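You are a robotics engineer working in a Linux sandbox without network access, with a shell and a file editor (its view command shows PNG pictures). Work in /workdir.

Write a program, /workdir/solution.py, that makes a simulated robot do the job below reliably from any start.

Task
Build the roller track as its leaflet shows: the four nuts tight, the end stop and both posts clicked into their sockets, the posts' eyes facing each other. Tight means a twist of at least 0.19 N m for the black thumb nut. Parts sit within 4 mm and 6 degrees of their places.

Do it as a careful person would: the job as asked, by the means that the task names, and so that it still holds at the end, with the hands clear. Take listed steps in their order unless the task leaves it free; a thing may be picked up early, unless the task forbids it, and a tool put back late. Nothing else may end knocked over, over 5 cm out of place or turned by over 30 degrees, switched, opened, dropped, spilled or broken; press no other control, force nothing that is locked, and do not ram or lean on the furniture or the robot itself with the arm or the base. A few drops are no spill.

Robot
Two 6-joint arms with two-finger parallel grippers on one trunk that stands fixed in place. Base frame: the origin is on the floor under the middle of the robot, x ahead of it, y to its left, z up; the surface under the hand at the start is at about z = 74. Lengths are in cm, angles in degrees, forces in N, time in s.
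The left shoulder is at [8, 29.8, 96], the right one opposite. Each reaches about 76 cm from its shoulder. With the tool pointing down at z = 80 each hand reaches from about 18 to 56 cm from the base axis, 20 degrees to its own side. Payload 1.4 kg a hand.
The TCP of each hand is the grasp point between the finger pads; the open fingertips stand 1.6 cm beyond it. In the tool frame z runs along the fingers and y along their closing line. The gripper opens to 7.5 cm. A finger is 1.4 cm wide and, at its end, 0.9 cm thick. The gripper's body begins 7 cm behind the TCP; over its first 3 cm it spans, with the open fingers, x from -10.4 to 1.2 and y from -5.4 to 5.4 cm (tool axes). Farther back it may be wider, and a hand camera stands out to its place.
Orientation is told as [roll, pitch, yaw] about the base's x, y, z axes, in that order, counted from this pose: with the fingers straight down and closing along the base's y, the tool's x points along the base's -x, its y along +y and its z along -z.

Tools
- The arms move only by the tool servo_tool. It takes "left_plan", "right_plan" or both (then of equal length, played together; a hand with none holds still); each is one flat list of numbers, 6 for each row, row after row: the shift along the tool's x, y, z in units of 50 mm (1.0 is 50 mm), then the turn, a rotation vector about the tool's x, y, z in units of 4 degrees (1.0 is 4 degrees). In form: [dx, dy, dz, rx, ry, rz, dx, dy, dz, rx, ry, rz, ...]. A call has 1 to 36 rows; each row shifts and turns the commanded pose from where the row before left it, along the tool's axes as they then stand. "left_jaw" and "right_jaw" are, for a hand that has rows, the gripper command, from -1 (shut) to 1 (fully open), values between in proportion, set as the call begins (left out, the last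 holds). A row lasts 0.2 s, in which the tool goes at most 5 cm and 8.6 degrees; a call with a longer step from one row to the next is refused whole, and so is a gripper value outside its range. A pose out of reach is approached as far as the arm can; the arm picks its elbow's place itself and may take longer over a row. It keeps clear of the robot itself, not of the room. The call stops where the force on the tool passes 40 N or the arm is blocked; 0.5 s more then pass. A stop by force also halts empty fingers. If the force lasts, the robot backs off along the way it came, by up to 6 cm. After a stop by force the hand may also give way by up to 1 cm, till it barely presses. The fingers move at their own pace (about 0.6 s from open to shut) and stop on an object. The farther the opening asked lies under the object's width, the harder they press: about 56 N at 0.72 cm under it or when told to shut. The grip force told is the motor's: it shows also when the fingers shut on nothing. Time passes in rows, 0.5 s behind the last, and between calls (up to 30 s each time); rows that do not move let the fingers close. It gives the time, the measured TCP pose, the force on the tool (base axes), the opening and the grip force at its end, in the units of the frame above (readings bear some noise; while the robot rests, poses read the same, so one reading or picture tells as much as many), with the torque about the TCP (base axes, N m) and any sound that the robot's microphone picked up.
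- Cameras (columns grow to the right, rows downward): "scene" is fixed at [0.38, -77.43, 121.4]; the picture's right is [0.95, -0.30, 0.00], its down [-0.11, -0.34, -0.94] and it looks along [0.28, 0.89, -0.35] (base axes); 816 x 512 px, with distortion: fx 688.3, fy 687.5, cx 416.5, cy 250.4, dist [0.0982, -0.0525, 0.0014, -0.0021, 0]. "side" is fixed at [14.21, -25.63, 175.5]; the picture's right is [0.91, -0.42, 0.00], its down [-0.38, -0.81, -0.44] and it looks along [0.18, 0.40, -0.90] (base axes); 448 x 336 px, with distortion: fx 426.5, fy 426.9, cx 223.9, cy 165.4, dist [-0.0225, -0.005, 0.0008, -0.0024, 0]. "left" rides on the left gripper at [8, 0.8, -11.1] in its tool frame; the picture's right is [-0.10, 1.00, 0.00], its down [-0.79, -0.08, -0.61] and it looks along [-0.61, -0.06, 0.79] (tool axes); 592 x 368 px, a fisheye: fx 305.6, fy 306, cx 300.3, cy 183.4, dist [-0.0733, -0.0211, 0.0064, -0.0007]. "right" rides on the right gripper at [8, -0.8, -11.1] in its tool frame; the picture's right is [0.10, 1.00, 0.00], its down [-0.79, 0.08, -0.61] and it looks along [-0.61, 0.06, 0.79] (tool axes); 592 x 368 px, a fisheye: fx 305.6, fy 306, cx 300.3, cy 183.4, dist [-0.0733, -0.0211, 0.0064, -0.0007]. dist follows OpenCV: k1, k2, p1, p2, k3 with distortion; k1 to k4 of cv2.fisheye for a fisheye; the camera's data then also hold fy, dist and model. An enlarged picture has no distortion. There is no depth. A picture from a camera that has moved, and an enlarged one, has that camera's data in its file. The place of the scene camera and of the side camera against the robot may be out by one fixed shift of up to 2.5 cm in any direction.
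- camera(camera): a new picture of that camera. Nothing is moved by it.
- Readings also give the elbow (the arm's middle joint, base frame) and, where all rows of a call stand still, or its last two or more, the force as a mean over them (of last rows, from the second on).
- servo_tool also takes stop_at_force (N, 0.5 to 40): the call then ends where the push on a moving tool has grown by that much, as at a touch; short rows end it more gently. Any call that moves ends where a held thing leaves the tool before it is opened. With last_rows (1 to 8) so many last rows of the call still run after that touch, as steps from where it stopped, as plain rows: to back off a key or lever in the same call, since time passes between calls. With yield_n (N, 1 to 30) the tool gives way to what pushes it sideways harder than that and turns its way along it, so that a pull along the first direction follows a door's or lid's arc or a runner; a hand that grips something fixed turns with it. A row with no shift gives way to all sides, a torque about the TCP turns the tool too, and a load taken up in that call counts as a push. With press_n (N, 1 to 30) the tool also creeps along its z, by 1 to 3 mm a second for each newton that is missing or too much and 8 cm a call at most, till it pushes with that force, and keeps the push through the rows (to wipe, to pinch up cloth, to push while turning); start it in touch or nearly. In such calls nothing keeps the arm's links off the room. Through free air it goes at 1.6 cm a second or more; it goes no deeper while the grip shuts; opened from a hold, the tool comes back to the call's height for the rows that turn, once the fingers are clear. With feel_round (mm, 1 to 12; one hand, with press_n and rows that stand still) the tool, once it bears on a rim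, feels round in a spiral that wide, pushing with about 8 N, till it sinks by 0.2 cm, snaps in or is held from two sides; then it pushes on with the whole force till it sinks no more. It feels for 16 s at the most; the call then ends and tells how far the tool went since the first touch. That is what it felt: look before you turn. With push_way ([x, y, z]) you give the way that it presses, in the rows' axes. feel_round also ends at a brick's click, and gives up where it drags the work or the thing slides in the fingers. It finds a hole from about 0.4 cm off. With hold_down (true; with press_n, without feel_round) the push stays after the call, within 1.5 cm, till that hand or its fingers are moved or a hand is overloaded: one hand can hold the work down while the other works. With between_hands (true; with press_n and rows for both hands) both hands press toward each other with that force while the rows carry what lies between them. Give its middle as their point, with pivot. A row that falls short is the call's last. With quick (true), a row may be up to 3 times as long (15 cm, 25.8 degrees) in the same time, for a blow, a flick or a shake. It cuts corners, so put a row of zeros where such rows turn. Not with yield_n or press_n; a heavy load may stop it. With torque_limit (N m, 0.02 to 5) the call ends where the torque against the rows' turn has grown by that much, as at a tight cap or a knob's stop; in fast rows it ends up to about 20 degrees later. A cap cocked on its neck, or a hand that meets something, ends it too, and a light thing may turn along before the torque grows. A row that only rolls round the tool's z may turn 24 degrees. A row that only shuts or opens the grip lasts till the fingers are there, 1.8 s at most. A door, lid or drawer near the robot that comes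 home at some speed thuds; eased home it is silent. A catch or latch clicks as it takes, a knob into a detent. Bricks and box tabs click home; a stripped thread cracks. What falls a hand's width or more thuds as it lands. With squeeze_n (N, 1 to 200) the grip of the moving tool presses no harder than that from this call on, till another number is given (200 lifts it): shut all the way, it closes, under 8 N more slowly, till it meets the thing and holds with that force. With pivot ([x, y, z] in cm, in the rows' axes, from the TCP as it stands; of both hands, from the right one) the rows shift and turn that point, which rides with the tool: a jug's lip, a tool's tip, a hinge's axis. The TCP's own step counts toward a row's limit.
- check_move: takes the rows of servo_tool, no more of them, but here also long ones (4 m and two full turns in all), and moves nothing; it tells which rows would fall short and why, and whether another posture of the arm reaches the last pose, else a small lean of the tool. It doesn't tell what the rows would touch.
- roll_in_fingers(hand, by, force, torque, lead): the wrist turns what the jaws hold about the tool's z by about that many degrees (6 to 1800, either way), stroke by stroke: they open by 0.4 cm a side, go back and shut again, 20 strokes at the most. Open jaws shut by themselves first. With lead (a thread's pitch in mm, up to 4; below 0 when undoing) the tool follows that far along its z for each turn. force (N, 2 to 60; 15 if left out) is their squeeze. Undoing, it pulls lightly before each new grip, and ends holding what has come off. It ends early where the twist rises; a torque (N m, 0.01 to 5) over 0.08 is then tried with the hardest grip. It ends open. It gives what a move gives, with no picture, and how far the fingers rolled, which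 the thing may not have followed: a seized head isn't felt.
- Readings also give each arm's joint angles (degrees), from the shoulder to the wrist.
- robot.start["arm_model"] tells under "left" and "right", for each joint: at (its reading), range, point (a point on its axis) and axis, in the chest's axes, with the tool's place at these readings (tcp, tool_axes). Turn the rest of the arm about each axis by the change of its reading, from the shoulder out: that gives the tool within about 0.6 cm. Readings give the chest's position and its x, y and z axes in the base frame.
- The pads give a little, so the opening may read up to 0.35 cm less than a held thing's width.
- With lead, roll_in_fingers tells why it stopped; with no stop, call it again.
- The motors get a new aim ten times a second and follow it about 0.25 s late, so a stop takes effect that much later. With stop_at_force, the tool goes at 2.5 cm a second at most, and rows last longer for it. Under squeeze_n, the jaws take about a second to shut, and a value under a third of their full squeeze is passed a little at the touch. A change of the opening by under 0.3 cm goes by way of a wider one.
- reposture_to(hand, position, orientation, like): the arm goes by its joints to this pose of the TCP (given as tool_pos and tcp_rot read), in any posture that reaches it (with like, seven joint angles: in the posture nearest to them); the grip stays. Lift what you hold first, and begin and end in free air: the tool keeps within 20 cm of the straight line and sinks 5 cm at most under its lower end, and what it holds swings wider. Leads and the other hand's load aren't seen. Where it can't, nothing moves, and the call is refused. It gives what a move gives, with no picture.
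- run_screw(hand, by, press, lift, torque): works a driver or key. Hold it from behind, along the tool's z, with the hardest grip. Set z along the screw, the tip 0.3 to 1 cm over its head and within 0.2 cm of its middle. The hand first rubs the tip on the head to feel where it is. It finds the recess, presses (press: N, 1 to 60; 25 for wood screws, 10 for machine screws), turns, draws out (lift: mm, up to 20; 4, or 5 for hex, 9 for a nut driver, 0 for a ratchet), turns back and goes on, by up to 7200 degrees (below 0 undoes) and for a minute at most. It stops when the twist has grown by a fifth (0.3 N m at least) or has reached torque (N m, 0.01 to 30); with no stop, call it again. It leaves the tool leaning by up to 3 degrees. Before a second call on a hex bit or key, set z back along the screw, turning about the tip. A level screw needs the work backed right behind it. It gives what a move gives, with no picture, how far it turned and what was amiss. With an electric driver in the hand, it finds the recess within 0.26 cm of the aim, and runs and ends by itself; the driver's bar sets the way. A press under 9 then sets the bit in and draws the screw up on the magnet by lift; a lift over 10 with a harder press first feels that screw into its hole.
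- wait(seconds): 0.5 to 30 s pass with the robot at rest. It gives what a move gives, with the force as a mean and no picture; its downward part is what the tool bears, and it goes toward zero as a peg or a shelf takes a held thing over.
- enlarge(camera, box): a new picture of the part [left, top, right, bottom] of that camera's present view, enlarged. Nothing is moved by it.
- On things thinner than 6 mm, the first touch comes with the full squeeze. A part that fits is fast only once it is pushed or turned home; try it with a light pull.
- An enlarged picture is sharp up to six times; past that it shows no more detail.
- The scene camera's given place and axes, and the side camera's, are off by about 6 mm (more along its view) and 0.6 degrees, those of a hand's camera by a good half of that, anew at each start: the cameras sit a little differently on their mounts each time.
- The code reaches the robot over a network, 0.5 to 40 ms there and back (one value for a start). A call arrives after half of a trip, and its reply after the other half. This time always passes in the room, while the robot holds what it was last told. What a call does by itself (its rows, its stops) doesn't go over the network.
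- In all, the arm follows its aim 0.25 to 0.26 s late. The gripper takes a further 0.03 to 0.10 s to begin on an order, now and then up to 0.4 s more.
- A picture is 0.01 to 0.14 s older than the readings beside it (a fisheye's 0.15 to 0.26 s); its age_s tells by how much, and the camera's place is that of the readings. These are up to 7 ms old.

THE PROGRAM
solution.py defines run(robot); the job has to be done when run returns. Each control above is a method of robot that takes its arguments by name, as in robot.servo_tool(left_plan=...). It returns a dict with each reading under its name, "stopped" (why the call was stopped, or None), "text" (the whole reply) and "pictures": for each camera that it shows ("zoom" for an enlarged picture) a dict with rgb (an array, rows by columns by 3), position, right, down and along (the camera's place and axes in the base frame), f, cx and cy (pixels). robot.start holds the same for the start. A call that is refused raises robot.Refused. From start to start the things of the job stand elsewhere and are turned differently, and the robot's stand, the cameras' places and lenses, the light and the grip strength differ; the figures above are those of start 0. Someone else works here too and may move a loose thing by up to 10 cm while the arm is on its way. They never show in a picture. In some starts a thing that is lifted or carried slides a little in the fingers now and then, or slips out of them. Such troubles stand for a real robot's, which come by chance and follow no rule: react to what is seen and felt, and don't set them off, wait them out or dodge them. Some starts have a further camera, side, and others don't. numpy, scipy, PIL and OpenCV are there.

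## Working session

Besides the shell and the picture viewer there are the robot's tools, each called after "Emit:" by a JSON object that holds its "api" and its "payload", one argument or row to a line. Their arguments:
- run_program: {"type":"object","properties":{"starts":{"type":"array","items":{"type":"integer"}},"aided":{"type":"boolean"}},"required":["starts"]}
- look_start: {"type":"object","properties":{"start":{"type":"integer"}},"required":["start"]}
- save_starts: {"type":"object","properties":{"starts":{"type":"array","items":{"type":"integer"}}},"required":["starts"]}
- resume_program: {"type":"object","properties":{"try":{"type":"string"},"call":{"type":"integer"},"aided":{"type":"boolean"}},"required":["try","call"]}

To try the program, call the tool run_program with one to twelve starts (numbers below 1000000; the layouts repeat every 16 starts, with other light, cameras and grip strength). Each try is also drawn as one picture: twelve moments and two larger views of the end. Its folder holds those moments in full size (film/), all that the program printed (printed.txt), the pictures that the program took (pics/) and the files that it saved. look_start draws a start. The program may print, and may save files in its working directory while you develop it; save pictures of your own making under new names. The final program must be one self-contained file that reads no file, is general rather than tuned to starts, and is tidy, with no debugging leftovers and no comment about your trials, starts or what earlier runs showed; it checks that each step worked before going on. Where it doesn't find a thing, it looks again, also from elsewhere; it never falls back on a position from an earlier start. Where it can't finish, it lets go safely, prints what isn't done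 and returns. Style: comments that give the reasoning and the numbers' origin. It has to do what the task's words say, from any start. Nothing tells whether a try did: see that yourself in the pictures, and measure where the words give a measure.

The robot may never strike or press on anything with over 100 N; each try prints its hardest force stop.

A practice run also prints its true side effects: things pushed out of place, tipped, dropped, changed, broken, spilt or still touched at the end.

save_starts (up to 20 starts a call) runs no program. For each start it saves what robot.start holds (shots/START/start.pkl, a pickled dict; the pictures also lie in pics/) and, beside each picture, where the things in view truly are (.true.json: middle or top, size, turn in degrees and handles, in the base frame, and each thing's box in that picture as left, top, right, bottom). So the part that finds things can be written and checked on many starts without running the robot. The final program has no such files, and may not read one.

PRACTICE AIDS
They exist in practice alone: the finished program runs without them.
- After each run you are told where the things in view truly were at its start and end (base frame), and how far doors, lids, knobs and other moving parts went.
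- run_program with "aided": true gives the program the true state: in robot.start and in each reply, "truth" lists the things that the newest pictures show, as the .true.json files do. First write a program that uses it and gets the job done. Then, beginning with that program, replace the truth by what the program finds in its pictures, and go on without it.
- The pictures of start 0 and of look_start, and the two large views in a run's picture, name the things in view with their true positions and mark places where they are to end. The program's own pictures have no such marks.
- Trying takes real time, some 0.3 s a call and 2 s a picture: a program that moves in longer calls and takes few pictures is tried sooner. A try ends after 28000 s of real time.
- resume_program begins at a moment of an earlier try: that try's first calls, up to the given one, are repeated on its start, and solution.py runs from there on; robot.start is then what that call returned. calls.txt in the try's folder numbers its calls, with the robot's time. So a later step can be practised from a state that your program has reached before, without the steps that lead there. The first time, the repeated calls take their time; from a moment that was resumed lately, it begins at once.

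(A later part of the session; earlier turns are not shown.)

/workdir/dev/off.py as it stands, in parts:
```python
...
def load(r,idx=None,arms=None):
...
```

```bash
cd /workdir; cat src/70_hands* src/80_job*
```

```text
# ------------------------------------------------------------------------------------------------ taking and setting

def spread(a, b, reach):
    """First steps for a fit: a grid of three by three along two axes."""
    return [reach * (i * np.eye(6)[a] + j * np.eye(6)[b]) for i in (0, -1, 1) for j in (0, -1, 1)]


TIGHT = 0.38  # N m: the task's 0.19, up to 0.1 of the wrist's own friction in the reading, and a margin


class Hands(Planner):
    def locate(self, thing, view, rough):
        """Puts a resting thing, with all that it holds, where the view shows it; tells whether the view does."""
        group = [thing] + [t for t in self.things if t.holder is thing]
        spin = 0.01 if thing.kind == "nut" else np.degrees(1 / thing.solid.radius)
        doubt = np.array([1, 1, 0.6, 0.7, 0.7, 0.6 * spin]) * (0.7 if rough else 0.25)
        if thing.holder:
            doubt[2:5] = 0.005, 0.03, 0.03
        if rough:
            fit = best_fit(group, [view], doubt, spread(0, 1, 0.8), self.things)
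            if fit.score < 0.45:
                fit = max(fit, best_fit(group, [view], 1.5 * doubt, spread(0, 1, 1.7), self.things), key=lambda f: f.score)
        else:
            fit = Fit(group, [view], doubt, (0.3, 0.15, 0.08), self.things)
        LOG("locate", thing.kind, fit.x, fit.score, fit.count)
        if fit.score > 0.33:
            thing.put(fit.pose, thing.holder)
        return fit.score > 0.33 or not rough and fit.count < 30  # too little of it is in view to tell

    def find(self, arm, thing, rough):
        """Looks at a resting thing and at what holds it. Returns how far it is from where it was expected."""
        before, view = thing.bounds, arm.look(thing.bounds, 2.5 if rough or thing.holder else 1)
        if not (self.locate(thing.holder or thing, view, rough) and (not thing.holder or self.locate(thing, view, False))):
            raise Astray("the %s does not show where it was" % thing.kind)
        return norm(thing.bounds.mean(0) - before.mean(0))

    def see_grip(self, plan, views):
        """Measures how the held thing sits in the fingers, which centre it and square it but for its pitch.

        The hand's own camera tells its distance and pitch poorly, so without a second view what was known before
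        counts for much, unless it has clearly slid.
        """
        thing, tool = plan.thing, views[0].tool
        thing.local = plan.grip
        along = 0.3 if thing.kind == "rail" else 0.02  # a rail's ends are too far off to be seen well at the pick
        doubt = (along, 0.04, 0.02, 0.2, 0.15, 0.25) if len(views) == 1 else (0.2, 0.04, 0.2, 0.3, 1, 0.3)
        fit = Fit([thing], views, doubt, (0.25, 0.15, 0.08), self.things, tool)
        starts = [(x, 0, z, 0, pitch, 0) for x, z in ((0, 0), (0, 0.45), (0.4, 0.2), (-0.4, 0.2)) for pitch in (0, -2.5, 2.5)]
        slid = best_fit([thing], views, (0.4, 0.04, 0.3, 0.3, 3, 0.3), starts, self.things, tool, 0.3)
        LOG("grip", fit.x, fit.each, "or", slid.x, slid.each)
        if slid.score > (1.25 if len(views) == 1 else 1.05) * fit.score:
            fit = slid
        if fit is slid or len(views) > 1:
            plan.grip = step(fit.x * (1, 0, 1, 0, 1, 0)) @ plan.grip
        thing.put(fit.pose, plan.arm)

    def watch(self, arm, points):
        """The parked hand's view of the other's work, set right by the bed that it shows: a list of one or none."""
        watcher = self.arms[arm is self.arms[0]]
        view = watcher.look(apply(inv(watcher.fix), np.vstack([points, self.bed.bounds])), 1)
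        view.fix, view.beside = watcher.fix, gripper(arm.pose, arm.width, SOLID_FINGERS) + [(CAMERA, arm.pose)]
        group, frame = [self.bed] + [thing for thing in self.things if thing.holder is self.bed], view.pose
        frame[:3, 3] = self.bed.middle
        doubt = 1.5, 1.5, 0.4, 0.8, 0.8, 0.8
        fit = Fit(group, [view], doubt, (0.5, 0.2, 0.08), self.things, frame)
        for reach in (0.8, 1.8):
            if fit.score < 0.55:
                fit = max(fit, best_fit(group, [view], doubt, spread(0, 1, reach), self.things, frame), key=lambda f: f.score)
        LOG("watch", fit.x, fit.score, fit.count)
        if fit.score < 0.45 or fit.count < 100:
            return []
        view.fix = watcher.fix = inv(fit.move) @ view.fix
        return [view]

    def pick(self, plan):
        arm, thing, grasp = plan.arm, plan.thing, plan.grasp
        part = PARTS[thing.kind]
        # From here the fingertips are 0.6 cm over the part's top.
        near = grasp.pick @ shift(z=part.height - TIP - thing.solid.bounds[-1, 2] - 0.6)
        self.go(arm, hover(thing.pose @ grasp.pick), width=grasp.opening)
        self.find(arm, thing, True)
        if self.room(arm, thing, grasp) == np.inf or arm.margin(thing.pose @ grasp.pick) < -1:
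            raise Trouble("the %s cannot be taken as planned" % thing.kind)
        for _ in range(3):
            arm.slide(thing.pose @ near, 1.5)
            if self.find(arm, thing, False) < 0.35:
                break
        arm.settle(thing.pose @ near, (0, 0, TIP), 0.15, 0.8)
        M = thing.pose @ grasp.pick
        arm.slide(M, 1.5)
        arm.settle(M, (0, 0, TIP / 2), 0.12, 0.8, tries=2)
        LOG("down", twist(inv(M) @ arm.pose), arm.force)
        # As a rolled hand shuts, its lower fingertip leaves the table; so it follows down, to keep the upper one low.
        sink = 0.02 * abs(grasp.roll) * (thing.kind in FLAT)
        arm.play([arm.inverse(shift(z=-sink) @ arm.forward(arm.goal))], 5, 0, squeeze_n=200)
        LOG("shut", arm.width, arm.reply[arm.side + "_grip_force"], twist(inv(M) @ arm.pose))
        if abs(arm.width - part.width + 0.1) > 0.35:
            raise Astray("the fingers shut to %.1f cm on the %s" % (arm.width, thing.kind))
        plan.grip = step(twist(inv(arm.pose) @ M) * (1, 0, 1, 0, 1, 0)) @ inv(grasp.hold)
        arm.held, thing.holder, thing.local = thing, arm, plan.grip
        up = (M @ inv(grasp.hold))[:3, 2] if thing.kind == "plate" else np.array([0, 0, 1])
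        arm.slide(shift(*2.5 * up) @ M, 1.3)
        self.see_grip(plan, [arm.look(thing.bounds, 0.8)])

    def release(self, arm, holder):
        thing = arm.held
        thing.put(thing.pose, holder)
        arm.held = None
        arm.jaws(PARTS[thing.kind].width + 0.7)
        arm.back_off()

    def set_down(self, plan):
        """Stands the held part on its spot. The soft arm is aimed 0.3 cm too low, so that the part surely bears."""
        arm, M = plan.arm, plan.goal @ inv(plan.thing.local)
        self.go(arm, shift(z=1.5) @ M)
        arm.settle(M, plan.thing.local[:3, 3], 0.3, 1, 1.0, 2)
        arm.nudge(M, plan.thing.local[:3, 3], 9, -0.3)
        LOG("set", twist(inv(plan.goal) @ plan.thing.pose), arm.force)
        self.release(arm, None)
        self.find(arm, plan.thing, True)

    def rake(self, rail, arm, hook, pull):
        self.go(arm, hover(rail.pose @ hook), width=0)
        self.find(arm, rail, True)
        M = rail.pose @ hook
        arm.slide(M @ shift(z=-2.5), 1.5)
        arm.settle(M @ shift(z=-2.5), (0, 0, TIP), 0.2, 1, tries=2)
        arm.slide(M, 1.5)
        LOG("hook", twist(inv(M) @ arm.pose), arm.force)
        arm.slide(shift(*pull) @ M, 0.6)
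        LOG("raked", twist(inv(shift(*pull) @ M) @ arm.pose), arm.force)
        arm.slide(shift(*pull * 0.9 + (0, 0, 4)) @ M, 1.5)
        self.seek(rail)

    def misfit(self, thing, seat):
        """The steps of a part's ends from their places in the seat, in the bed's frame."""
        P = thing.solid.bounds[::2] * ((0, 1, 0) if thing.kind == "roller" else (1, 1, 0))
        return apply(inv(self.bed.pose) @ thing.pose, P) - apply(seat, P)

    def sight_seat(self, plan, rough=False):
        """One picture of the held part and the bed, which tells the one's place against the other."""
        thing, goal = plan.thing, self.bed.pose @ plan.seat
        view = plan.arm.look(np.vstack([thing.bounds, apply(goal, thing.solid.bounds),
                                        apply(goal, box(pair(4), pair(4), [0]))]), 1.5)
        if not (self.locate(self.bed, view, rough) or not rough and self.locate(self.bed, view, True)):
            raise Trouble("the bed does not show where it was")
        self.see_grip(plan, [view] + self.watch(plan.arm, thing.bounds))

    def over_seat(self, plan, x=0.0, y=0.0, z=0.0):
        """The tool's pose that has the held part so far from its seat, along the bed's axes."""
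        return self.bed.pose @ shift(x, y, z) @ plan.seat @ inv(plan.thing.local)

    def align(self, plan, aside):
        """Brings the held part to 0.4 cm over where it would meet its seat, and so far aside."""
        thing, part = plan.thing, PARTS[plan.thing.kind]
        sharp = np.array([0.5, 0.5, np.degrees(0.04 / norm(thing.solid.bounds[0, :2]))])
        for _ in range(4):
            off = self.misfit(thing, plan.seat) - (*aside, part.entry + 0.4)
            LOG("  off", off[[0, 3]].ravel(), plan.arm.force)
            if norm(off[:, :2]).max() < 0.6 * part.play and abs(off[:, 2]).max() < 0.3:
                break
            square = norm((off - off.mean(0))[:, :2]).max() < 0.4 * part.play and np.ptp(off[:, 2]) < 0.2
            plan.arm.nudge(self.over_seat(plan, *aside, part.entry), thing.local[:3, 3], 9 if square else sharp, 0.4)

    def insert(self, plan):
        """Tries the part in its seat with light pecks, each aimed by a new picture, and lowers it once it goes in."""
        arm, thing, part = plan.arm, plan.thing, PARTS[plan.thing.kind]
        self.go(arm, self.over_seat(plan, z=part.clear))
        arm.heard = ""
        self.sight_seat(plan, True)
        if thing.kind == "stop":  # it has only 0.2 cm to spare between the nuts, so it comes in from the track's end
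            arm.slide(self.over_seat(plan, 1.7, 0, part.clear), 1.5)
            arm.slide(self.over_seat(plan, 1.7, 0, part.entry + 0.9), 1.5)
            self.sight_seat(plan)
            self.align(plan, (1.7, 0))
        arm.slide(self.over_seat(plan, z=part.entry + 0.6), 1.5)
        # Later pecks go round the first one, beginning along the camera's direction, in which it is least sure.
        away = heading(inv(self.bed.pose) @ arm.pose)
        for k, (reach, angle) in enumerate([(0, 0)] * 3 + [(1, a) for a in (0, 180, 60, 240, 120, 300)]):
            aside = apply(Rz(away + angle), (reach * part.play, 0, 0))[:2]
            self.align(plan, aside)
            self.sight_seat(plan)
            self.align(plan, aside)
            arm.nudge(self.over_seat(plan, *aside, part.entry), thing.local[:3, 3], 9, -0.5)
            LOG("landed", self.misfit(thing, plan.seat)[[0, 3]].ravel(), arm.force)
            self.sight_seat(plan)
            LOG("peck", reach, angle, self.misfit(thing, plan.seat)[[0, 3]].ravel(), arm.force, arm.heard)
            if self.lower(plan):
                return
            arm.slide(self.over_seat(plan, *aside, part.entry + 0.6))
        raise Trouble("the %s does not go in" % thing.kind)

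    def lower(self, plan):
        """Takes a part that has found its way in down to its seat; tells whether it got there."""
        arm, thing, part = plan.arm, plan.thing, PARTS[plan.thing.kind]
        depth = part.entry - self.misfit(thing, plan.seat)[:, 2]
        if thing.kind in STANDING:
            return depth.mean() > 0.12 and self.click(plan)
        if depth.mean() > 0.08 and depth.min() < 0.25:  # the peck may only have fallen short
            arm.slide(shift(z=-0.3) @ arm.forward(arm.goal))
            depth = part.entry - 0.05 - self.misfit(thing, plan.seat)[:, 2]
            LOG("deeper", depth[[0, 3]], arm.force)
        if thing.kind == "nut" or depth.min() < 0.25:  # a nut drops onto its thread by itself
            return depth.mean() > 0.25 and thing.kind == "nut"
        arm.slide(self.over_seat(plan, z=-0.1), 0.8, stop_at_force=15)
        self.sight_seat(plan)
        LOG("lowered", self.misfit(thing, plan.seat)[[0, 3]].ravel(), arm.force, arm.reply["stopped"])
        return self.misfit(thing, plan.seat)[:, 2].max() < 0.4

    def click(self, plan):
        """Presses a part straight into its socket, harder step by step and with a wiggle, till it snaps."""
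        arm, thing = plan.arm, plan.thing
        foot, force, height = thing.local[:3, 3], 4, self.misfit(thing, plan.seat)[:, 2].mean()
        while force <= 20 and "snap" not in arm.heard.split("pop")[-1]:
            wiggle = [(1, 0), (0, 1), (-1, 0), (0, -1), (0, 0)] if force > 4 else [(0, 0)]
            arm.bear(self.over_seat(plan, z=max(height - 0.1, 0)), foot, [(x, y, -force) for x, y in wiggle])
            before, height = height, self.misfit(thing, plan.seat)[:, 2].mean()
            LOG("press", force, self.misfit(thing, plan.seat)[[0, 3]].ravel(), arm.force, arm.heard)
            force += 4 * (before - height < 0.15)
        arm.bear(self.over_seat(plan, z=height), foot, [(0, 0, 0)])
        self.sight_seat(plan)
        LOG("pressed", self.misfit(thing, plan.seat)[[0, 3]].ravel(), arm.force, arm.heard)
        return "snap" in arm.heard.split("pop")[-1]

    def seated(self, thing, view):
        """Whether a view shows the part within the task's 0.4 cm of where it should be on the bed."""
        if not (self.locate(self.bed, view, False) or self.locate(self.bed, view, True)):
            return False
        fit = Fit([thing], [view], (0.2, 0.2, 0.2, 1, 1, 1), (0.3, 0.15, 0.08), self.things)
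        LOG("placed", thing.kind, fit.x, fit.score, fit.count, norm(apply(fit.move, thing.bounds) - thing.bounds).max())
        return fit.score > 0.4 and norm(apply(fit.move, thing.bounds) - thing.bounds).max() < 0.4

    def confirm(self, arm, thing):
        if not (self.seated(thing, arm.look(thing.bounds, 4)) or
                any(self.seated(thing, self.close_view(thing.bounds, yaw, 5)) for yaw in (0, 70))):
            raise Astray("the %s is not in its seat" % thing.kind)

    def tighten(self, nut, near):
        """Runs a nut down in strokes of the wrist, then twists it in small steps till the torque reads TIGHT."""
        arm, poses = self.stroke(nut, near)
        LOG("stroke", arm.side, len(poses), tilt(poses[0]))
        self.go(arm, self.bed.pose @ poses[0] @ shift(z=-2.5), width=3.8)
        self.locate(self.bed, arm.look(nut.bounds, 4), True)
        arm.slide(shift(z=0.15) @ self.bed.pose @ poses[0])
        # Each stroke sinks a little more than the thread's 0.1 cm a turn, to keep the nut on it.
        path = [arm.inverse(shift(z=z) @ self.bed.pose @ M) for z, M in zip(np.linspace(0.15, 0, len(poses)), poses)]
        small_steps = [a + (b - a) * t for a, b in zip(path[:6], path[1:]) for t in (1 / 3, 2 / 3, 1)]
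        squeeze, snug = 22, False
        for k in range(6 + 400 // len(path)):  # the thread takes six turns; this allows nine
            arm.jaws(0, 5, squeeze_n=squeeze)
            if arm.width < PARTS["nut"].width - 0.5:
                raise Astray("the nut is not on its stud")
            before = arm.torque[2], arm.width, apply(inv(self.bed.pose @ nut.local), arm.pose[:3, 3])
            tight = False
            if snug:
                for q in small_steps:
                    arm.play([q], 1)
                    LOG("  twist", q[5] - path[0][5], arm.q[5] - path[0][5], arm.torque, arm.heard)
                    tight = arm.torque[2] >= TIGHT
                    if tight:
                        break
                squeeze, snug = squeeze + 8 * (arm.torque[2] > TIGHT / 2), False  # the fingers may have slipped round it
                HOOK("tight", self, arm, path, tight)
            else:
                snug = not arm.play(path[1:], 1, torque_limit=0.22)
            LOG("turn", k, *before, "->", arm.torque[2], apply(inv(self.bed.pose @ nut.local), arm.pose[:3, 3]), arm.force, arm.reply["stopped"], arm.heard)
            arm.jaws(3.8)
            arm.restart()
            if tight:
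                return arm.back_off(3)
            done = np.argmin([abs(q[5] - arm.q[5]) for q in path])
            arm.play(path[done::-1], 2)
            arm.rebase()
            if abs(arm.q - path[0]).max() > 0.5:
                arm.play(path[:1], 2)
        raise Trouble("the nut does not get tight")


# ---------------------------------------------------------------------------------------------------------------- job

TRIES = 3


class Job(Hands):
    def install(self, plan):
        """Takes a part and carries out its plan; tells whether it is in its seat afterwards."""
        arm, thing = plan.arm, plan.thing
        self.pick(plan)
        if plan.seat is None:
            self.set_down(plan)
            return False
        self.insert(plan)
        self.release(arm, self.bed)
        thing.local = plan.seat
        if thing.kind == "nut":
            thing.local = shift(z=0.55) @ plan.seat  # where the thread begins
            self.confirm(arm, thing)
            self.tighten(thing, arm)
            thing.local = plan.seat
        self.confirm(arm, thing)
        return True

    def fill(self, kind, seat):
        """Gets a part of a kind into a seat, starting afresh after whatever goes wrong."""
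        relays = 0
        for _ in range(TRIES):
            things = sorted((thing for thing in self.things if thing.kind == kind and thing.holder is not self.bed),
                            key=lambda thing: norm(thing.middle - self.arms[0].base))
            plan = self.plan(things, seat, relays < 3)
            hook = kind == "rail" and (not plan or plan.cost > 6.5) and self.raking(things[0])
            if not plan and not hook:
                raise Trouble("no grasp brings a %s to its seat" % kind)
            arm, thing = (hook[0], things[0]) if hook else (plan.arm, plan.thing)
            LOG("RAKE", arm.side, hook[2], tilt(hook[1])) if hook else LOG("PLAN", kind, arm.side, plan.cost, thing.middle, plan.grasp.hold[:3, 3], "tilt %.0f" % tilt(plan.grasp.hold), plan.grasp.roll, plan.grasp.swivel, plan.goal[:2, 3] if plan.seat is None else "")
            try:
                if hook:
                    self.rake(thing, *hook)
                elif self.install(plan):
                    return
                relays += not hook
            except Trouble as trouble:
                print("Trying again:", trouble)
                LOG("TROUBLE", trouble, arm.heard)
                CHECK(self, "trouble")
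                if isinstance(trouble, Astray):
                    self.recover(arm, thing)
                else:
                    self.let_go(arm)
        raise Trouble("a %s could not be put in" % kind)

    def recover(self, arm, thing):
        """Frees the hand from a part that is not where it should be, and finds the part."""
        arm.held = None
        thing.put(thing.pose, None)
        arm.jaws(max(arm.width, PARTS[thing.kind].width + 0.8))
        arm.back_off()
        self.seek(thing)

    def let_go(self, arm):
        """Frees the hand, standing what it holds on a free spot."""
        if arm.held:
            arm.slide(shift(z=2) @ arm.pose)
            thing = arm.held
            spots = self.spots(thing, SEATS[thing.kind][0])
            cost, goal = self.best_goal(arm, thing, inv(thing.local), spots, 25)
            if goal is None:
                raise Trouble("there is no room to put the %s down" % thing.kind)
            self.set_down(Plan(cost, thing, arm, None, goal))
        else:
            arm.jaws(max(arm.width, 1) + 0.8)
            arm.back_off()
```

```bash
cd /workdir; cat dev/hooks.py dev/e11.py dev/e15.py dev/off.py dev/top.py dev/p1.py dev/lg.sh build.sh; ls; ls tmp | head -100; nproc
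```

```text
# ==== development hooks (not part of the final program) ====
import pickle as _pk, os as _os, time as _time, glob as _glob, traceback as _tb
np.set_printoptions(suppress=True,precision=2,linewidth=200,legacy='1.25')
_LOG=open('log.txt','w',buffering=1) if not globals().get('OFFLINE') else None
_NV=[0]; _SC=[]
def _clock(): return max([x.reply['clock'] for x in getattr(_SC[0],'arms',[])] or [0]) if _SC else 0
def LOG(*a):
    print('[%.1f v%d]'%(_clock(),_NV[0]-1),*[('%.2f'%x if isinstance(x,float) else x) for x in a],file=_LOG)
_START=int(_os.getcwd().split('start')[-1].split('_')[0]) if 'start' in _os.getcwd() else 0
if not globals().get('OFFLINE'):
    _vi=View.__init__
    def _vinit(self,arm,picture):
        _vi(self,arm,picture); self.index=_NV[0]; _NV[0]+=1; ts=_SC[0].things
        _os.makedirs('views',exist_ok=True)
        _pk.dump(dict(side=arm.side,width=arm.width,pic={**picture,'rgb':None},fix=getattr(arm,'fix',np.eye(4)),other=[(a.pose,a.width,a.held and ts.index(a.held)) for a in getattr(_SC[0],'arms',[]) if a is not arm],told_mount=arm.told_mount,mount=arm.mount,offsets=arm.offsets,base=arm.base,told_base=arm.told_base,first=arm.first,errors=arm.errors,lash=arm.lash,white=arm.white,clock=arm.reply['clock'],
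                      held=arm.held and (arm.held.kind,arm.held.local),hi=arm.held and ts.index(arm.held),things=[(t.kind,t.pose) for t in ts],holders=[ts.index(t.holder) if t.holder in ts else None for t in ts]),open('views/%d.pkl'%self.index,'wb'))
    View.__init__=_vinit
    _an=Arm.note; _AF=open('arm.txt','w',buffering=1)
    def _anote(self,reply):
        _an(self,reply)
        if hasattr(self,'aim'): print(reply['clock'],int(self.side=='left'),int(bool(reply.get('stopped'))),*np.r_[joints(self.aim),self.read,self.force,self.torque,self.width].round(3),file=_AF)
    Arm.note=_anote
    _si=Scene.__init__
    def _sinit(self,*a): _SC.append(self); self.things=[]; _si(self,*a)
    Scene.__init__=_sinit
def CHECK(job,name):
    "pickles the job's state for resume_program"
    robot=job.arms[0].robot; pics=[a.reply.get('pictures') for a in job.arms]
    class P(_pk.Pickler):
        def persistent_id(s,o):
            if o is robot: return 'robot'
            if isinstance(o,View) or o is not None and any(o is p for p in pics): return 'none'
            if isinstance(o,type) and globals().get(o.__name__) is o: return o.__name__
    with open('ck_%.2f_%s.pkl'%(_clock(),name.replace(' ','-')),'wb') as f: P(f).dump(job)
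    LOG('CHECK',name,'cpu %.0f'%_time.process_time())
def RESTORE(cls,robot,f=None):
    if f is None:
        fs=_glob.glob('/workdir/tmp/ck/%d_*.pkl'%_START); t=lambda f: float(f.split('_')[-1][:-4]); f=min(fs,key=lambda f:abs(t(f)-robot.start['clock'])); LOG('restored',f,robot.start['clock'])
    class U(_pk.Unpickler):
        def persistent_load(s,k): return robot if k=='robot' else None if k=='none' else globals().get(k,cls)
    job=U(open(f,'rb')).load(); job.__class__=cls; _SC[:]=[job]; return job
def COMPARE(job):
    T=_pk.load(open('/workdir/tmp/truth.pkl','rb'))[_START%16]; o=''
    for t in job.things:
        c=[(norm(t.middle[:2]-m[:2]),(heading(t.pose)-y+180)%360-180) for n,m,y in T if t.kind in n.replace('reflector post','reflector')]
        if c: d,a=min(c); o+=' %s %.1f'%(t.kind[:3],d)+(' (%.0f)'%a if t.kind in POSTS else '')
    LOG('vs truth',o)
def SKIP(cls,robot):
    "takes the survey of this start from an earlier try"
    f=sorted(_glob.glob('/workdir/runs/*_start%d/ck_*_survey.pkl'%_START))[-1]; job=RESTORE(cls,robot,f)
    for a in job.arms: a.fix=np.eye(4); a.read=None; a.lash=np.zeros(6); a.note(robot.start); a.restart()
    return job
def HOOK(*a): pass
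def run(robot):
    try:
        if robot.start['clock']>1: job=RESTORE(Job,robot)
        else: job=Job(robot); job.survey(); COMPARE(job); CHECK(job,'survey')
        for kind in PARTS:
            for k,seat in enumerate(SEATS[kind]):
                if any(t.holder is job.bed and t.kind==kind and norm(t.local[:3,3]-seat[:3,3])<1.5 for t in job.things): continue
                if kind=='nut' and not any(t.holder is job.bed and t.kind=='rail' and t.local[1,3]*seat[1,3]>0 for t in job.things): continue
                if kind=='roller' and sum(t.holder is job.bed and t.kind=='plate' for t in job.things)<2: continue
                try: job.fill(kind,seat); CHECK(job,'%s%d'%(kind,k))
                except (Trouble,KeyError,IndexError):
                    LOG('FAILED',kind,k,_tb.format_exc())
                    if any(a.held for a in job.arms): return
        for a in job.arms: job.park(a)
    except Exception: LOG(_tb.format_exc())
def run(robot):
    try:
        if _START in (38,41) or _START>43: job=Job(robot); job.survey(); COMPARE(job); CHECK(job,'survey')
        else: job=SKIP(Job,robot)
        t0=_clock()
        rails=sorted((t for t in job.things if t.kind=='rail'),key=lambda t:t.middle[0]); rail=rails[0]
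        spots=job.spots(rail,SEATS['rail'][0]); plan=job.cheapest(rail,spots,False)
        if plan: LOG('relay',plan.cost,plan.goal[:2,3],plan.grasp.roll); job.install(plan)
        for roll,off,pit in ((16,0,0),(20,0,0),(20,9.5,-26),(24,0,0),(24,6,-18),(20,6,-34),(28,0,0),(16,9.5,-34),(24,9.5,0)):
            if _clock()>t0+260: break
            ways=[]
            for arm,yaw,s,so,sp in itertools.product(job.arms,(0,180),SIGNS,SIGNS,(1,0.5)):
                g=Grasp('rail',yaw,off*so,pit*sp,roll*s,0,False); M=rail.pose@g.pick; c=job.strain(arm,M,hover(M))+2*(1-sp)
                if c<3: ways.append((c+job.room(arm,rail,g),arm,g,pit*sp))
            c,arm,g,p=min(ways,key=first,default=(np.inf,0,0,0))
            if c>5: LOG('TRIAL',roll,off,pit,'none'); continue
            plan=Plan(c,rail,arm,g,None); P0=rail.pose; M=P0@g.pick
            try:
                job.pick(plan); w=arm.width; M=arm.pose
                arm.slide(shift(z=4)@M,4); arm.slide(M,4); v=arm.look(rail.bounds,.8)
                f=best_fit([rail],[v],(.4,.2,.5,15,4,.5),[(0,0,z,r,0,0) for z in(0,.4) for r in(0,-roll/2,roll/2,-roll,roll)],job.things,v.tool@shift(z=TIP))
                LOG('TRIAL',roll,off,p,'held',w,arm.width,f.x,f.score)
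                arm.slide(shift(z=-2.35)@M); job.release(arm,None); rail.put(P0,None); job.find(arm,rail,True)
            except Trouble as e:
                LOG('TRIAL',roll,off,p,'FAILED',e); arm.held=None; rail.put(P0,None); arm.jaws(3); arm.back_off(); job.seek(rail); rail=job.things[-1]
    except Exception: LOG(_tb.format_exc())
import os; os.environ['OMP_NUM_THREADS']=os.environ['OPENBLAS_NUM_THREADS']='1'
import pickle,glob,time,sys,numpy as np,cv2
from show import tile,gam
OFFLINE=True
exec(compile(''.join(open(f).read() for f in sorted(glob.glob('/workdir/src/*.py'))),'src','exec'))
np.set_printoptions(suppress=True,precision=2,linewidth=200)
LOG=print
START=pickle.load(open('/workdir/shots/0/start.pkl','rb')); TRUTH=pickle.load(open('/workdir/tmp/truth.pkl','rb'))
class _R: start=START
def rundir(r): return glob.glob(f'/workdir/runs/{r}*')[0]
def load(r,idx=None,arms=None):
    d=rundir(r); fs=sorted(glob.glob(d+'/pics/*_zoom.png'),key=lambda f:int(os.path.basename(f).split('_')[0])); ms=sorted(int(os.path.basename(f)[:-4]) for f in glob.glob(d+'/views/*.pkl')); out=[]
    for i,f in zip(ms,fs[-len(ms):] if len(fs)>len(ms) else fs):
        if idx is not None and i not in idx: continue
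        m=pickle.load(open(f'{d}/views/{i}.pkl','rb'))
        a=Arm(_R,m['side']) if arms is None else arms.setdefault(m['side'],Arm(_R,m['side']))
        for k in('told_mount','mount','offsets','base','width'): setattr(a,k,m[k])
        a.lash=m.get('lash',np.zeros(6)); a.white=m.get('white'); a.told_base=m.get('told_base',m['base']); a.first=m.get('first',a.first); a.errors=m.get('errors',a.errors)
        v=View(a,{**m['pic'],'rgb':np.ascontiguousarray(cv2.imread(f)[:,:,::-1])}); v.meta=m; v.index=i
        v.things=[Thing(k,p) for k,p in m['things']]; out.append(v)
        for t,h in zip(v.things,m.get('holders',[])):
            if h is not None: t.put(t.pose,v.things[h])
        a.read=v.read; a.lash=np.zeros(6); a.fix=m.get('fix',np.eye(4))
        for M,w,h in m.get('other',[]):
            if h is not None:
                v.fix=a.fix; v.beside=gripper(M,w,SOLID_FINGERS)+[(CAMERA,M)]
                f=Fit([v.things[0]]+[t for t in v.things if t.holder is v.things[0]],[v],(1.5,1.5,1.5,.8,.8,.8),(1,.5,.2,.08),v.things); v.fix=inv(f.move)@v.fix
        if m.get('hi') is not None: a.held=v.things[m['hi']]; a.held.put(v.tool@m['held'][1],a)
    return out
def draw(v,items=(),scale=1,g=0.8,label=None):
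    im=cv2.resize(gam(v.rgb[:,:,::-1],g),None,fx=scale,fy=scale,interpolation=cv2.INTER_CUBIC if scale>1 else cv2.INTER_AREA)
    for t in items:
        m=Match(v,[t],0.05,items)
        if not len(m.P): continue
        w=m.hits(np.eye(4))
        for p,k in zip(m.px,w): cv2.circle(im,tuple(np.round(((p+.5)*scale-.5)*8).astype(int)),7,(0,255,0) if k>0.3 else (255,0,255),-1,cv2.LINE_AA,3)
    cv2.putText(im,label or str(v.index),(3,14),0,.5,(0,0,255),1,cv2.LINE_AA); return im
def job_from(run,name,cls=None):
    g=dict(globals()); g['OFFLINE']=True; exec(open('/workdir/dev/hooks.py').read(),g)
    return g['RESTORE'](cls or globals().get('Job',Hands),None,sorted(glob.glob(rundir(run)+'/ck_*_%s.pkl'%name))[-1])
from off import *
COL=dict(bed=(90,90,90),tray=(60,130,180),rack=(60,130,180),plate=(200,200,200),roller=(0,160,0),rail=(0,200,230),nut=(0,0,0),stop=(0,0,230),sender=(230,80,0),reflector=(255,0,255),leaflet=(255,255,255),stand=(120,120,120))
def top(job,label='',k=4.2,extra=()):
    im=np.full((int(78*k),int(92*k),3),225,np.uint8); px=lambda P:np.round(np.c_[(58-P[:,1])*k,(90-P[:,0])*k]).astype(np.int32)
    if job.clutter is not None:
        for p in px(job.clutter): cv2.circle(im,tuple(map(int,p)),1,(190,200,170),-1)
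    for t in sorted(job.things,key=lambda t:t.bounds[:,2].max()): cv2.fillConvexPoly(im,cv2.convexHull(px(apply(t.pose,t.solid.corners))),COL[t.kind])
    for s,M in extra: cv2.polylines(im,[cv2.convexHull(px(apply(M,s.corners)))],True,(255,0,0))
    for a in job.arms:
        for r in (52,60): cv2.circle(im,tuple(map(int,px(a.base[None])[0])),int(r*k),(150,150,255),1)
    for x in range(20,90,10): cv2.putText(im,str(x),(0,int((90-x)*k)+4),0,.33,(0,0,0))
    cv2.putText(im,label,(22,14),0,.5,(0,0,255),1,cv2.LINE_AA); return im
if __name__=='__main__':
    ims=[]
    for L in range(16):
        fs=[f for f in sorted(glob.glob('/workdir/runs/*/ck_*survey.pkl')) if int(f.split('/')[-2].split('start')[1])%16==L]
        if fs:
            try: j=job_from(fs[-1].split('/')[-2],'survey'); ims.append(top(j,fs[-1].split('/')[-2])); continue
            except Exception as e: print(L,e)
        import p1
        try: ims.append(top(p1.layout(L),'truth %d'%L))
        except Exception as e: print(L,e)
    tile(ims,4)
from off import *
import off
base=job_from('016_start17','survey')
def layout(L,d=0):
    job=job_from('016_start17','survey'); T=TRUTH[L]; g=lambda k:[(m,y) for n,m,y in T if k in n]
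    for a in job.arms: a.correct(np.array([0,0,0,d,0,0,0,0,0.]))
    (m,y),=g('bed'); job.bed=Thing('bed',shift(m[0],m[1],74)@Rz(y)); job.things=[job.bed]
    for k,h,S,dy in (('roller','tray',IN_TRAY,0),('plate','rack',IN_RACK,0)):
        m=np.mean([m for m,y in g(k)],0); H=Thing(h,shift(m[0],m[1],74)@Rz(g(k)[0][1])); job.things+=[H]+[Thing(k,M,H) for M in S]
    for k,n in (('rail','rail'),('nut','nut'),('sender','sender'),('reflector','reflector'),('stop','stop')):
        job.things+=[Thing(k,shift(m[0],m[1],74)@Rz(y+180*(k=='reflector'))) for m,y in g(n)]
    far=max(g('rail'),key=lambda r:r[0][0]); job.leaflet.local=LEAF.get(L,shift(max(t.bounds[:,0].max() for t in job.things)+5,-6,74)); job.things.append(job.leaflet); job.clutter=np.zeros((0,3)); return job
LEAF={}
for f in glob.glob('/workdir/runs/*/ck_*survey.pkl'):
    r=f.split('/')[-2]
    try: j=job_from(r,'survey'); LEAF[int(r.split('start')[1])%16]=j.leaflet.pose
    except Exception as e: pass
if __name__=='__main__':
 d=float(sys.argv[1])
 for L in map(int,sys.argv[2:]):
  job=layout(L,d); o=''; t0=time.time()
  for kind in PARTS:
    o+='\n   '*(kind in('rail','nut'))+' '+kind[:3]
    for seat in SEATS[kind]:
      for i in range(4):
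        ts=sorted([t for t in job.things if t.kind==kind and t.holder is not job.bed],key=lambda t:norm(t.middle-job.arms[0].base))
        if not ts: break
        p=job.plan(ts,seat)
        if kind=='rail' and (not p or p.cost>6.5):
            r=job.raking(ts[0])
            if r:
                t=ts[0]; a,H,way=r; e=-np.sign(H[0,3])*10.8; pv=t.pose@shift(e); sw=np.sign(np.cross((t.pose@H)[:3,3]-pv[:3,3],way)[2])*np.degrees((norm(way)-.6)/20)
                t.local=pv@Rz(sw)@inv(pv)@t.pose; o+=' RAKE%s%.0f/%.0f(%s)'%(a.side[0],norm(way),tilt(H),p and round(p.cost,1)); continue
        if not p: o+=' NONE'; break
        g=p.grasp; H=g.hold; pit=np.degrees(np.arctan2(H[2,0],-H[2,2]))
        o+=' %s%.1f'%(p.arm.side[0],p.cost)+('(o%.0f p%.0f r%d s%d)'%(abs(H[0,3]),pit,g.roll,g.swivel) if p.cost>2 and kind in('rail','plate') or g.swivel else '')
        if p.seat is not None: p.thing.local,p.thing.holder=p.seat,job.bed; break
        p.thing.local=p.goal; o+='>[%.0f,%.0f]'%tuple(p.goal[:2,3])
  print(L,'%.0fs'%(time.time()-t0),o,flush=True)
#!/bin/bash
grep -hE '^\[|Error|Trouble|line ' /workdir/runs/$1*/log.txt | grep -v calib | sed -E 's/ +/ /g; s/\[ /[/g; s/ \]/]/g; s/([ [-])0\./\1./g' | cut -c1-${2:-170}
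#!/bin/bash
# build.sh [extra dev file...] : development build; build.sh final : the tidy program
cd /workdir
if [ "$1" = final ]; then cat src/*.py > solution.py; else
 (echo "import os; os.environ['OMP_NUM_THREADS']=os.environ['OPENBLAS_NUM_THREADS']='1'"; cat src/*.py dev/hooks.py "$@") > solution.py; fi
python3 -m py_compile solution.py
__pycache__
build.sh
dev
mont.py
pics
runs
shots
solution.py
src
start0
tmp
L.pkl
a.txt
b.txt
ba3.pkl
ck
ed.py
fing.pkl
m.png
m1.png
m2.png
o.txt
rec2.pkl
rec3.pkl
sight.pkl
src_021
src_before_hands
truth.pkl
2
```

```bash
cd /workdir; dev/lg.sh 026_start38 150 | sed -n '12,60p'; ls runs/026_start38 runs/026_start38/film
```

```text
[56.6 v12] miss [-.11 .04 -.07 .16 -. .25]
[60.7 v13] miss [.03 .41 -.48 .26 -.07 -.41]
[67.8 v14] miss [.12 -.23 -.04 -.12 -.03 .44]
[67.8 v15] leaflet [.62, .62, .4]
[67.8 v15] rail [(0.84, array([58., -10.])), (0.6, array([58., -12.])), (0.59, array([53., -9.])), (0.56, array([58., -7.]))]
[67.8 v15] stop [(0.68, array([48., -14.])), (0.2, array([49., -12.]))]
[67.8 v15] sender [(0.41, array([40., -14.])), (0.15, array([39., -14.])), (0.13, array([42., -15.]))]
[85.8 v15] miss [.23 -.31 .08 .02 -.51 -.19]
[90.0 v15] miss [-.14 -.38 .95 -.71 -.28 -.29]
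[90.0 v16] close [.31 .48 .42 .41 .3 .47 .4 .42]
[90.0 v16] eye sender [185. -281. -390. -1030.]
[90.0 v16] nut [(0.67, array([48., -2.])), (0.67, array([41., -26.])), (0.64, array([40., -6.])), (0.4, array([51., -25.])), (0.38, array([50., -25.])
[90.0 v16] reflector [(0.65, array([42., -19.])), (0.37, array([22., 3.])), (0.34, array([22., 1.]))]
[105.5 v16] miss [-.01 -.02 -.92 .46 .17 .04]
[105.5 v17] close [.5 .33 .59 .32 .51 .36 .59 .33]
[105.5 v17] eye reflector [302. -645. -1258. -777.]
[105.5 v17] vs truth bed .5 rac 17.9 pla .4 pla .4 rol .6 rol .6 rol .6 rol .7 rol .6 rai .4 rai .5 sen .3 (0) nut .4 nut .2 nut .5 nut .5 ref .2 (-17
[105.5 v17] CHECK survey cpu 42
[105.5 v17] relay 2.15 [45. 34.] 0
[113.5 v17] miss [.38 .86 -.83 .18 -.46 -.13]
[118.1 v17] miss [.04 .56 .02 -.14 .03 .02]
[118.1 v18] locate rail [-.37 -.05 .31 .59 .6 .21] .83 315
[121.3 v19] locate rail [-.25 .08 .05 .01 .17 -.18] .61 383
[128.5 v19] down [.08 -.04 .12 .15 .15 -.18] [3.7 -2.3 -.1]
[130.4 v19] shut 1.49 50.10 [.1 -.01 .11 .07 .11 -.18]
[132.0 v20] grip [-.04 .11 -.02 -.04 -.06 .46] [.81 210.] or [.06 .14 -.21 .08 .18 .44] [.85 213.]
[138.0 v20] miss [.31 -.13 -.61 .1 -.39 -.61]
[140.7 v20] set [-.01 .01 -.11 -.05 -.28 .39] [-1.3 -.1 .2]
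[144.0 v21] locate rail [.23 .02 -.03 .98 .24 .21] .79 318
[147.9 v21] miss [.25 .08 -.06 -.06 -.24 -.26]
[147.9 v22] locate rail [.19 .1 .13 -.14 .14 .16] .79 326
[151.0 v23] locate rail [.16 .08 -.14 .01 -.01 -.] .82 361
[160.1 v23] down [-.44 .65 -7.07 -6.88 -2.78 -.29] [-2.7 -1.1 15.6]
[161.9 v23] shut .00 38.40 [-.67 1.07 -6.86 -8.01 -3.07 -.53]
[161.9 v23] TRIAL 16 0 0 FAILED the fingers shut to .0 cm on the rail
[167.6 v23] miss [.3 .48 -.49 .28 -.12 -.13]
[171.3 v24] miss [-.07 -.55 .63 -.13 -.12 .09]
[171.3 v25] rail [(0.76, array([45., 34.])), (0.6, array([47., 34.])), (0.39, array([42., 34.]))]
[177.0 v25] miss [-.08 -.04 -.09 .16 -.17 -.13]
[177.0 v26] locate rail [-.01 -.16 -.02 -.04 -.06 .1] .89 320
[180.2 v27] locate rail [-.11 -.13 -.12 -.02 .02 -.08] .81 360
[188.3 v27] down [-.07 .69 -7.62 -6.73 -2.24 -.86] [-3.1 -.7 15.3]
[190.1 v27] shut .01 38.40 [-.37 .98 -7.22 -7.16 -3.07 -.69]
[190.1 v27] TRIAL 20 0 0 FAILED the fingers shut to .0 cm on the rail
[197.0 v27] miss [-.07 .76 -1.12 .93 .41 .47]
[200.7 v28] miss [-.01 -.57 .56 -.63 -.34 -.23]
[200.7 v29] rail [(0.73, array([44., 34.])), (0.59, array([46., 34.])), (0.37, array([42., 34.]))]
[206.1 v29] miss [-.04 .05 .5 -.47 -.06 .18]
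[206.1 v30] locate rail [.94 -.19 -.23 -.08 .02 -.01] .86 502
runs/026_start38:
arm.txt
calls.txt
ck_105.50_survey.pkl
film
film.png
log.txt
pics
printed.txt
solution.py
views

runs/026_start38/film:
00_0s.png
01_21s.png
02_41s.png
03_68s.png
04_114s.png
05_138s.png
06_165s.png
07_197s.png
08_238s.png
09_280s.png
10_330s.png
11_380s.png
```

```bash
cd /workdir/dev; python3 top.py; cat v.py w.py show.py
```

```text
from off import *
# v.py run idx... : draws views with the things as known at that time (or from a checkpoint: -c name; -n: as known at the next view)
a=sys.argv[1:]; ck=None; sc=None
if '-c' in a: i=a.index('-c'); ck=job_from(a[0],a[i+1]); del a[i:i+2]
if '-s' in a: i=a.index('-s'); sc=float(a[i+1]); del a[i:i+2]
bare='-b' in a; nxt='-n' in a; a=[x for x in a if x not in('-b','-n')]
ims=[]
for v in load(a[0],list(map(int,a[1:]))):
    T=ck.things if ck else v.things
    if nxt:
        m=pickle.load(open(rundir(a[0])+'/views/%d.pkl'%(v.index+1),'rb')); T=[Thing(k,v.tool@m['held'][1] if i==m['hi']==v.meta['hi'] else p) for i,(k,p) in enumerate(m['things'])]
    ims.append(draw(v,[] if bare else T,sc or (1 if len(a)<6 else .66)))
tile(ims,2 if len(ims)<5 else 3)
from off import *
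# w.py run:idx ... : views from several runs, with things as known at that time
a=sys.argv[1:]; sc=.66; bare='-b' in a; a=[x for x in a if x!='-b']
if '-s' in a: i=a.index('-s'); sc=float(a[i+1]); del a[i:i+2]
ims=[]
for x in a:
    r,i=x.split(':'); r=r.replace('/','_start')
    for v in load(r,list(map(int,i.split(',')))): ims.append(draw(v,[] if bare else v.things,sc,label='%s %d'%(r[-2:],v.index)))
tile(ims,2 if len(ims)<5 else 3 if len(ims)<10 else 4)
import sys,pickle,cv2,numpy as np
def tile(ims,cols,out='/workdir/tmp/m.png',scale=1.0):
    h=max(i.shape[0] for i in ims); w=max(i.shape[1] for i in ims); rows=(len(ims)+cols-1)//cols
    M=np.zeros((rows*h,cols*w,3),np.uint8)
    for k,i in enumerate(ims): M[k//cols*h:k//cols*h+i.shape[0],k%cols*w:k%cols*w+i.shape[1]]=i
    if scale!=1: M=cv2.resize(M,None,fx=scale,fy=scale,interpolation=cv2.INTER_AREA)
    cv2.imwrite(out,M)
def gam(im,g=0.55): return (255*(im/255.)**g).astype(np.uint8)
```

View /workdir/tmp/m.png

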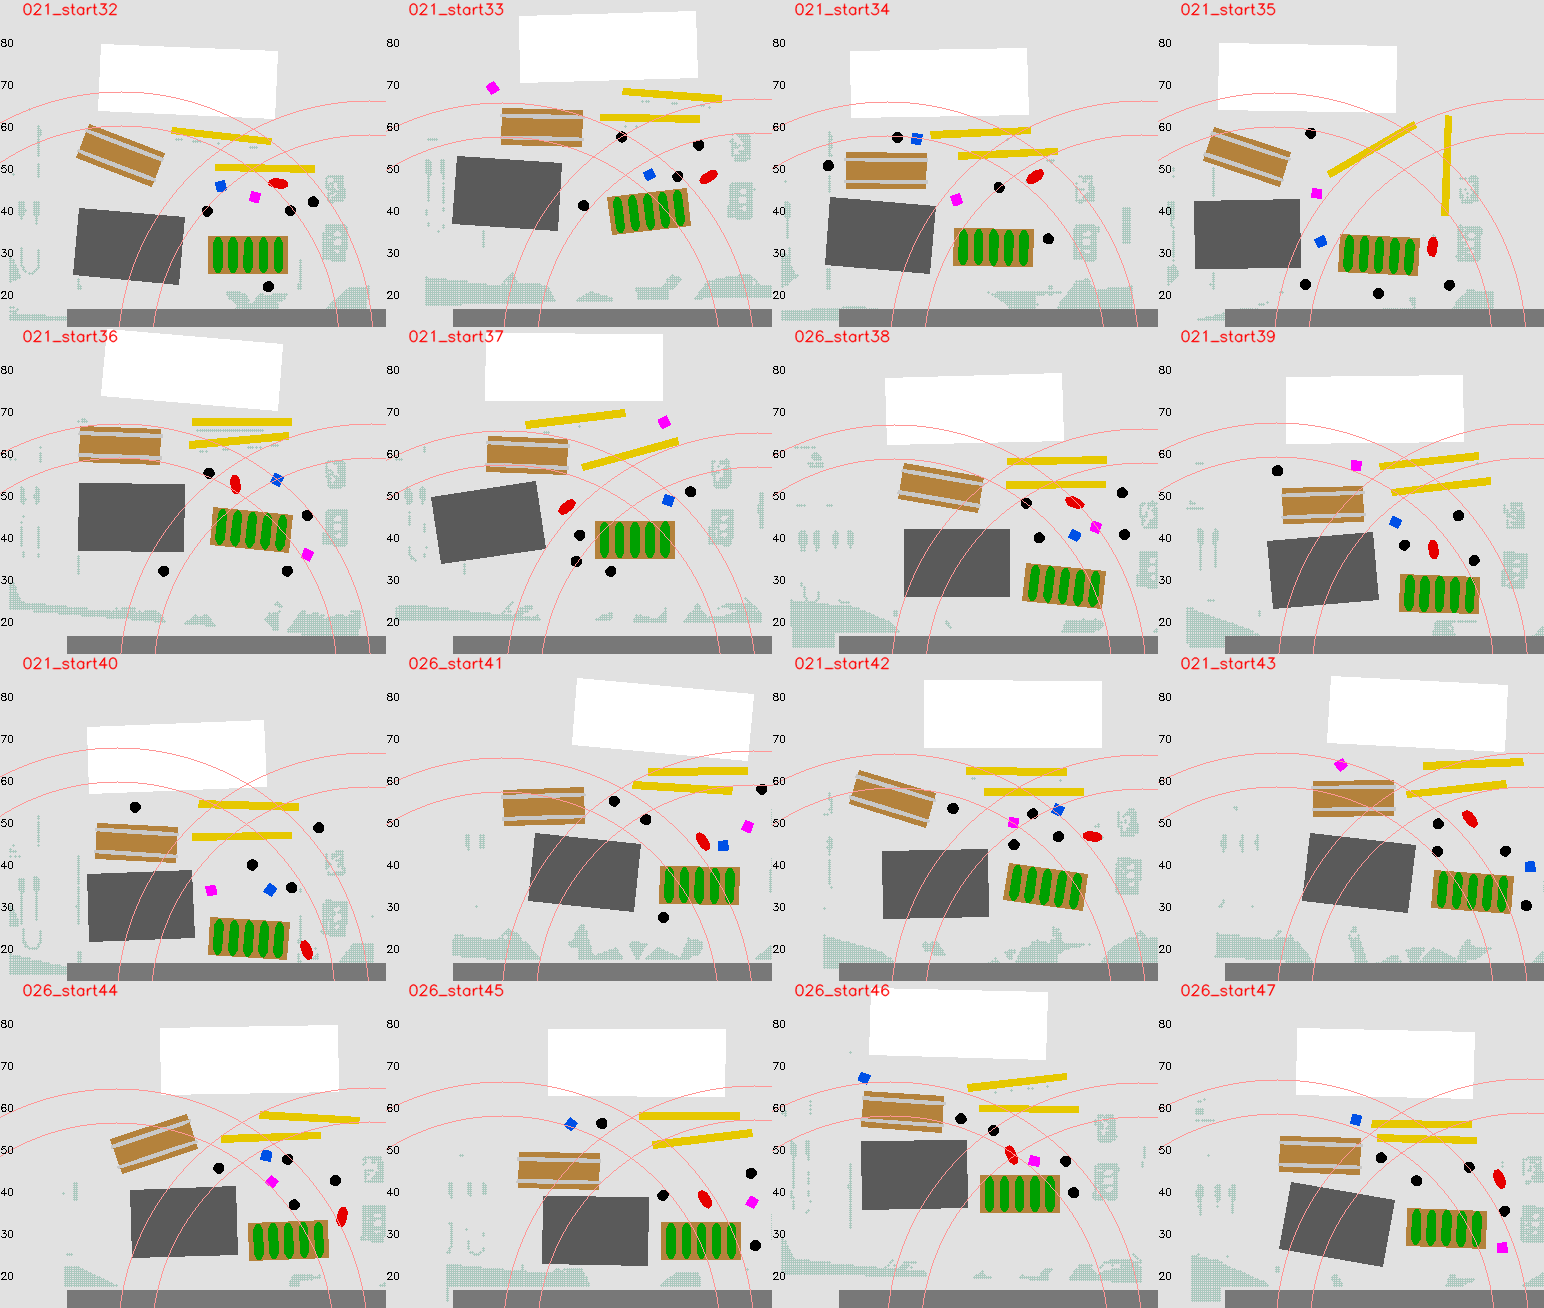

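View /workdir/runs/026_start38/film/06_165s.png

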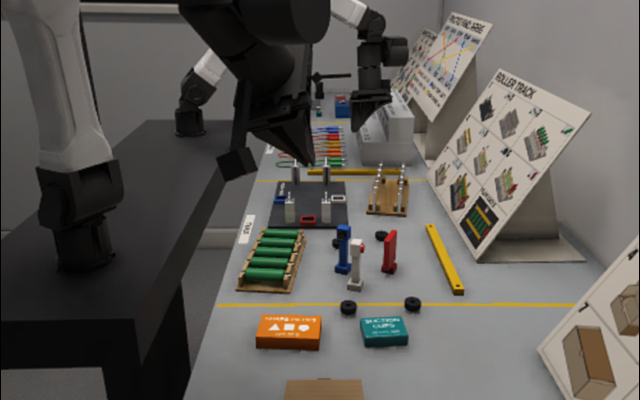

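```bash
cd /workdir; ls shots shots/0 shots/0/pics | head -50; python3 - <<'E'
import json,glob
s=set()
for f in glob.glob('shots/*/pics/*.true.json'):
    d=json.load(open(f))
    for t in (d if isinstance(d,list) else d.get('things',[])): s.add(t.get('name'))
print(s)
print(json.dumps(json.load(open(sorted(glob.glob('shots/0/pics/*scene*.true.json'))[0])))[:900])
E
cd dev; python3 w.py 026/38:2,3,25 021/32:2,3 021/34:2,3 026/44:2,3 -b -s .8
```

```text
shots:
0
1
10
11
12
13
14
15
2
3
4
5
6
7
8
9

shots/0:
pics
start.pkl

shots/0/pics:
000_left.json
000_left.png
000_left.true.json
000_right.json
000_right.png
000_right.true.json
000_scene.json
000_scene.png
000_scene.true.json
000_side.json
000_side.png
000_side.true.json
{'black thumb nut', 'notched side plate', 'track bed', 'reflector post', 'track roller', 'guide rail', 'light sender'}
{"time_s": 0.0, "things": [{"name": "track bed", "centre": [31.3, 27.6, 77.9], "size": [25.0, 16.0, 7.8], "yaw": -95.0, "tilt": 0, "foot_top_z": [74.0, 81.8], "box": [386, 214, 481, 310]}, {"name": "notched side plate", "centre": [50.4, 30.7, 77.1], "size": [19.8, 0.6, 4.6], "yaw": -111.0, "tilt": 0, "foot_top_z": [74.8, 79.4], "box": [505, 215, 517, 275]}, {"name": "guide rail", "centre": [50.0, -5.5, 74.6], "size": [23.6, 1.6, 1.2], "yaw": -90.0, "tilt": 0, "foot_top_z": [74.0, 75.2], "box": [570, 307, 680, 397]}, {"name": "notched side plate", "centre": [55.3, 28.8, 77.1], "size": [19.8, 0.6, 4.6], "yaw": -111.0, "tilt": 0, "foot_top_z": [74.8, 79.4], "box": [532, 215, 548, 269]}, {"name": "guide rail", "centre": [57.3, 5.8, 74.6], "size": [23.6, 1.6, 1.2], "yaw": -96.0, "tilt": 0, "foot_top_z": [74.0, 75.2], "box": [582, 273, 665, 347]}, {"name": "track roller", "centre": [29.3, 6.5,
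```

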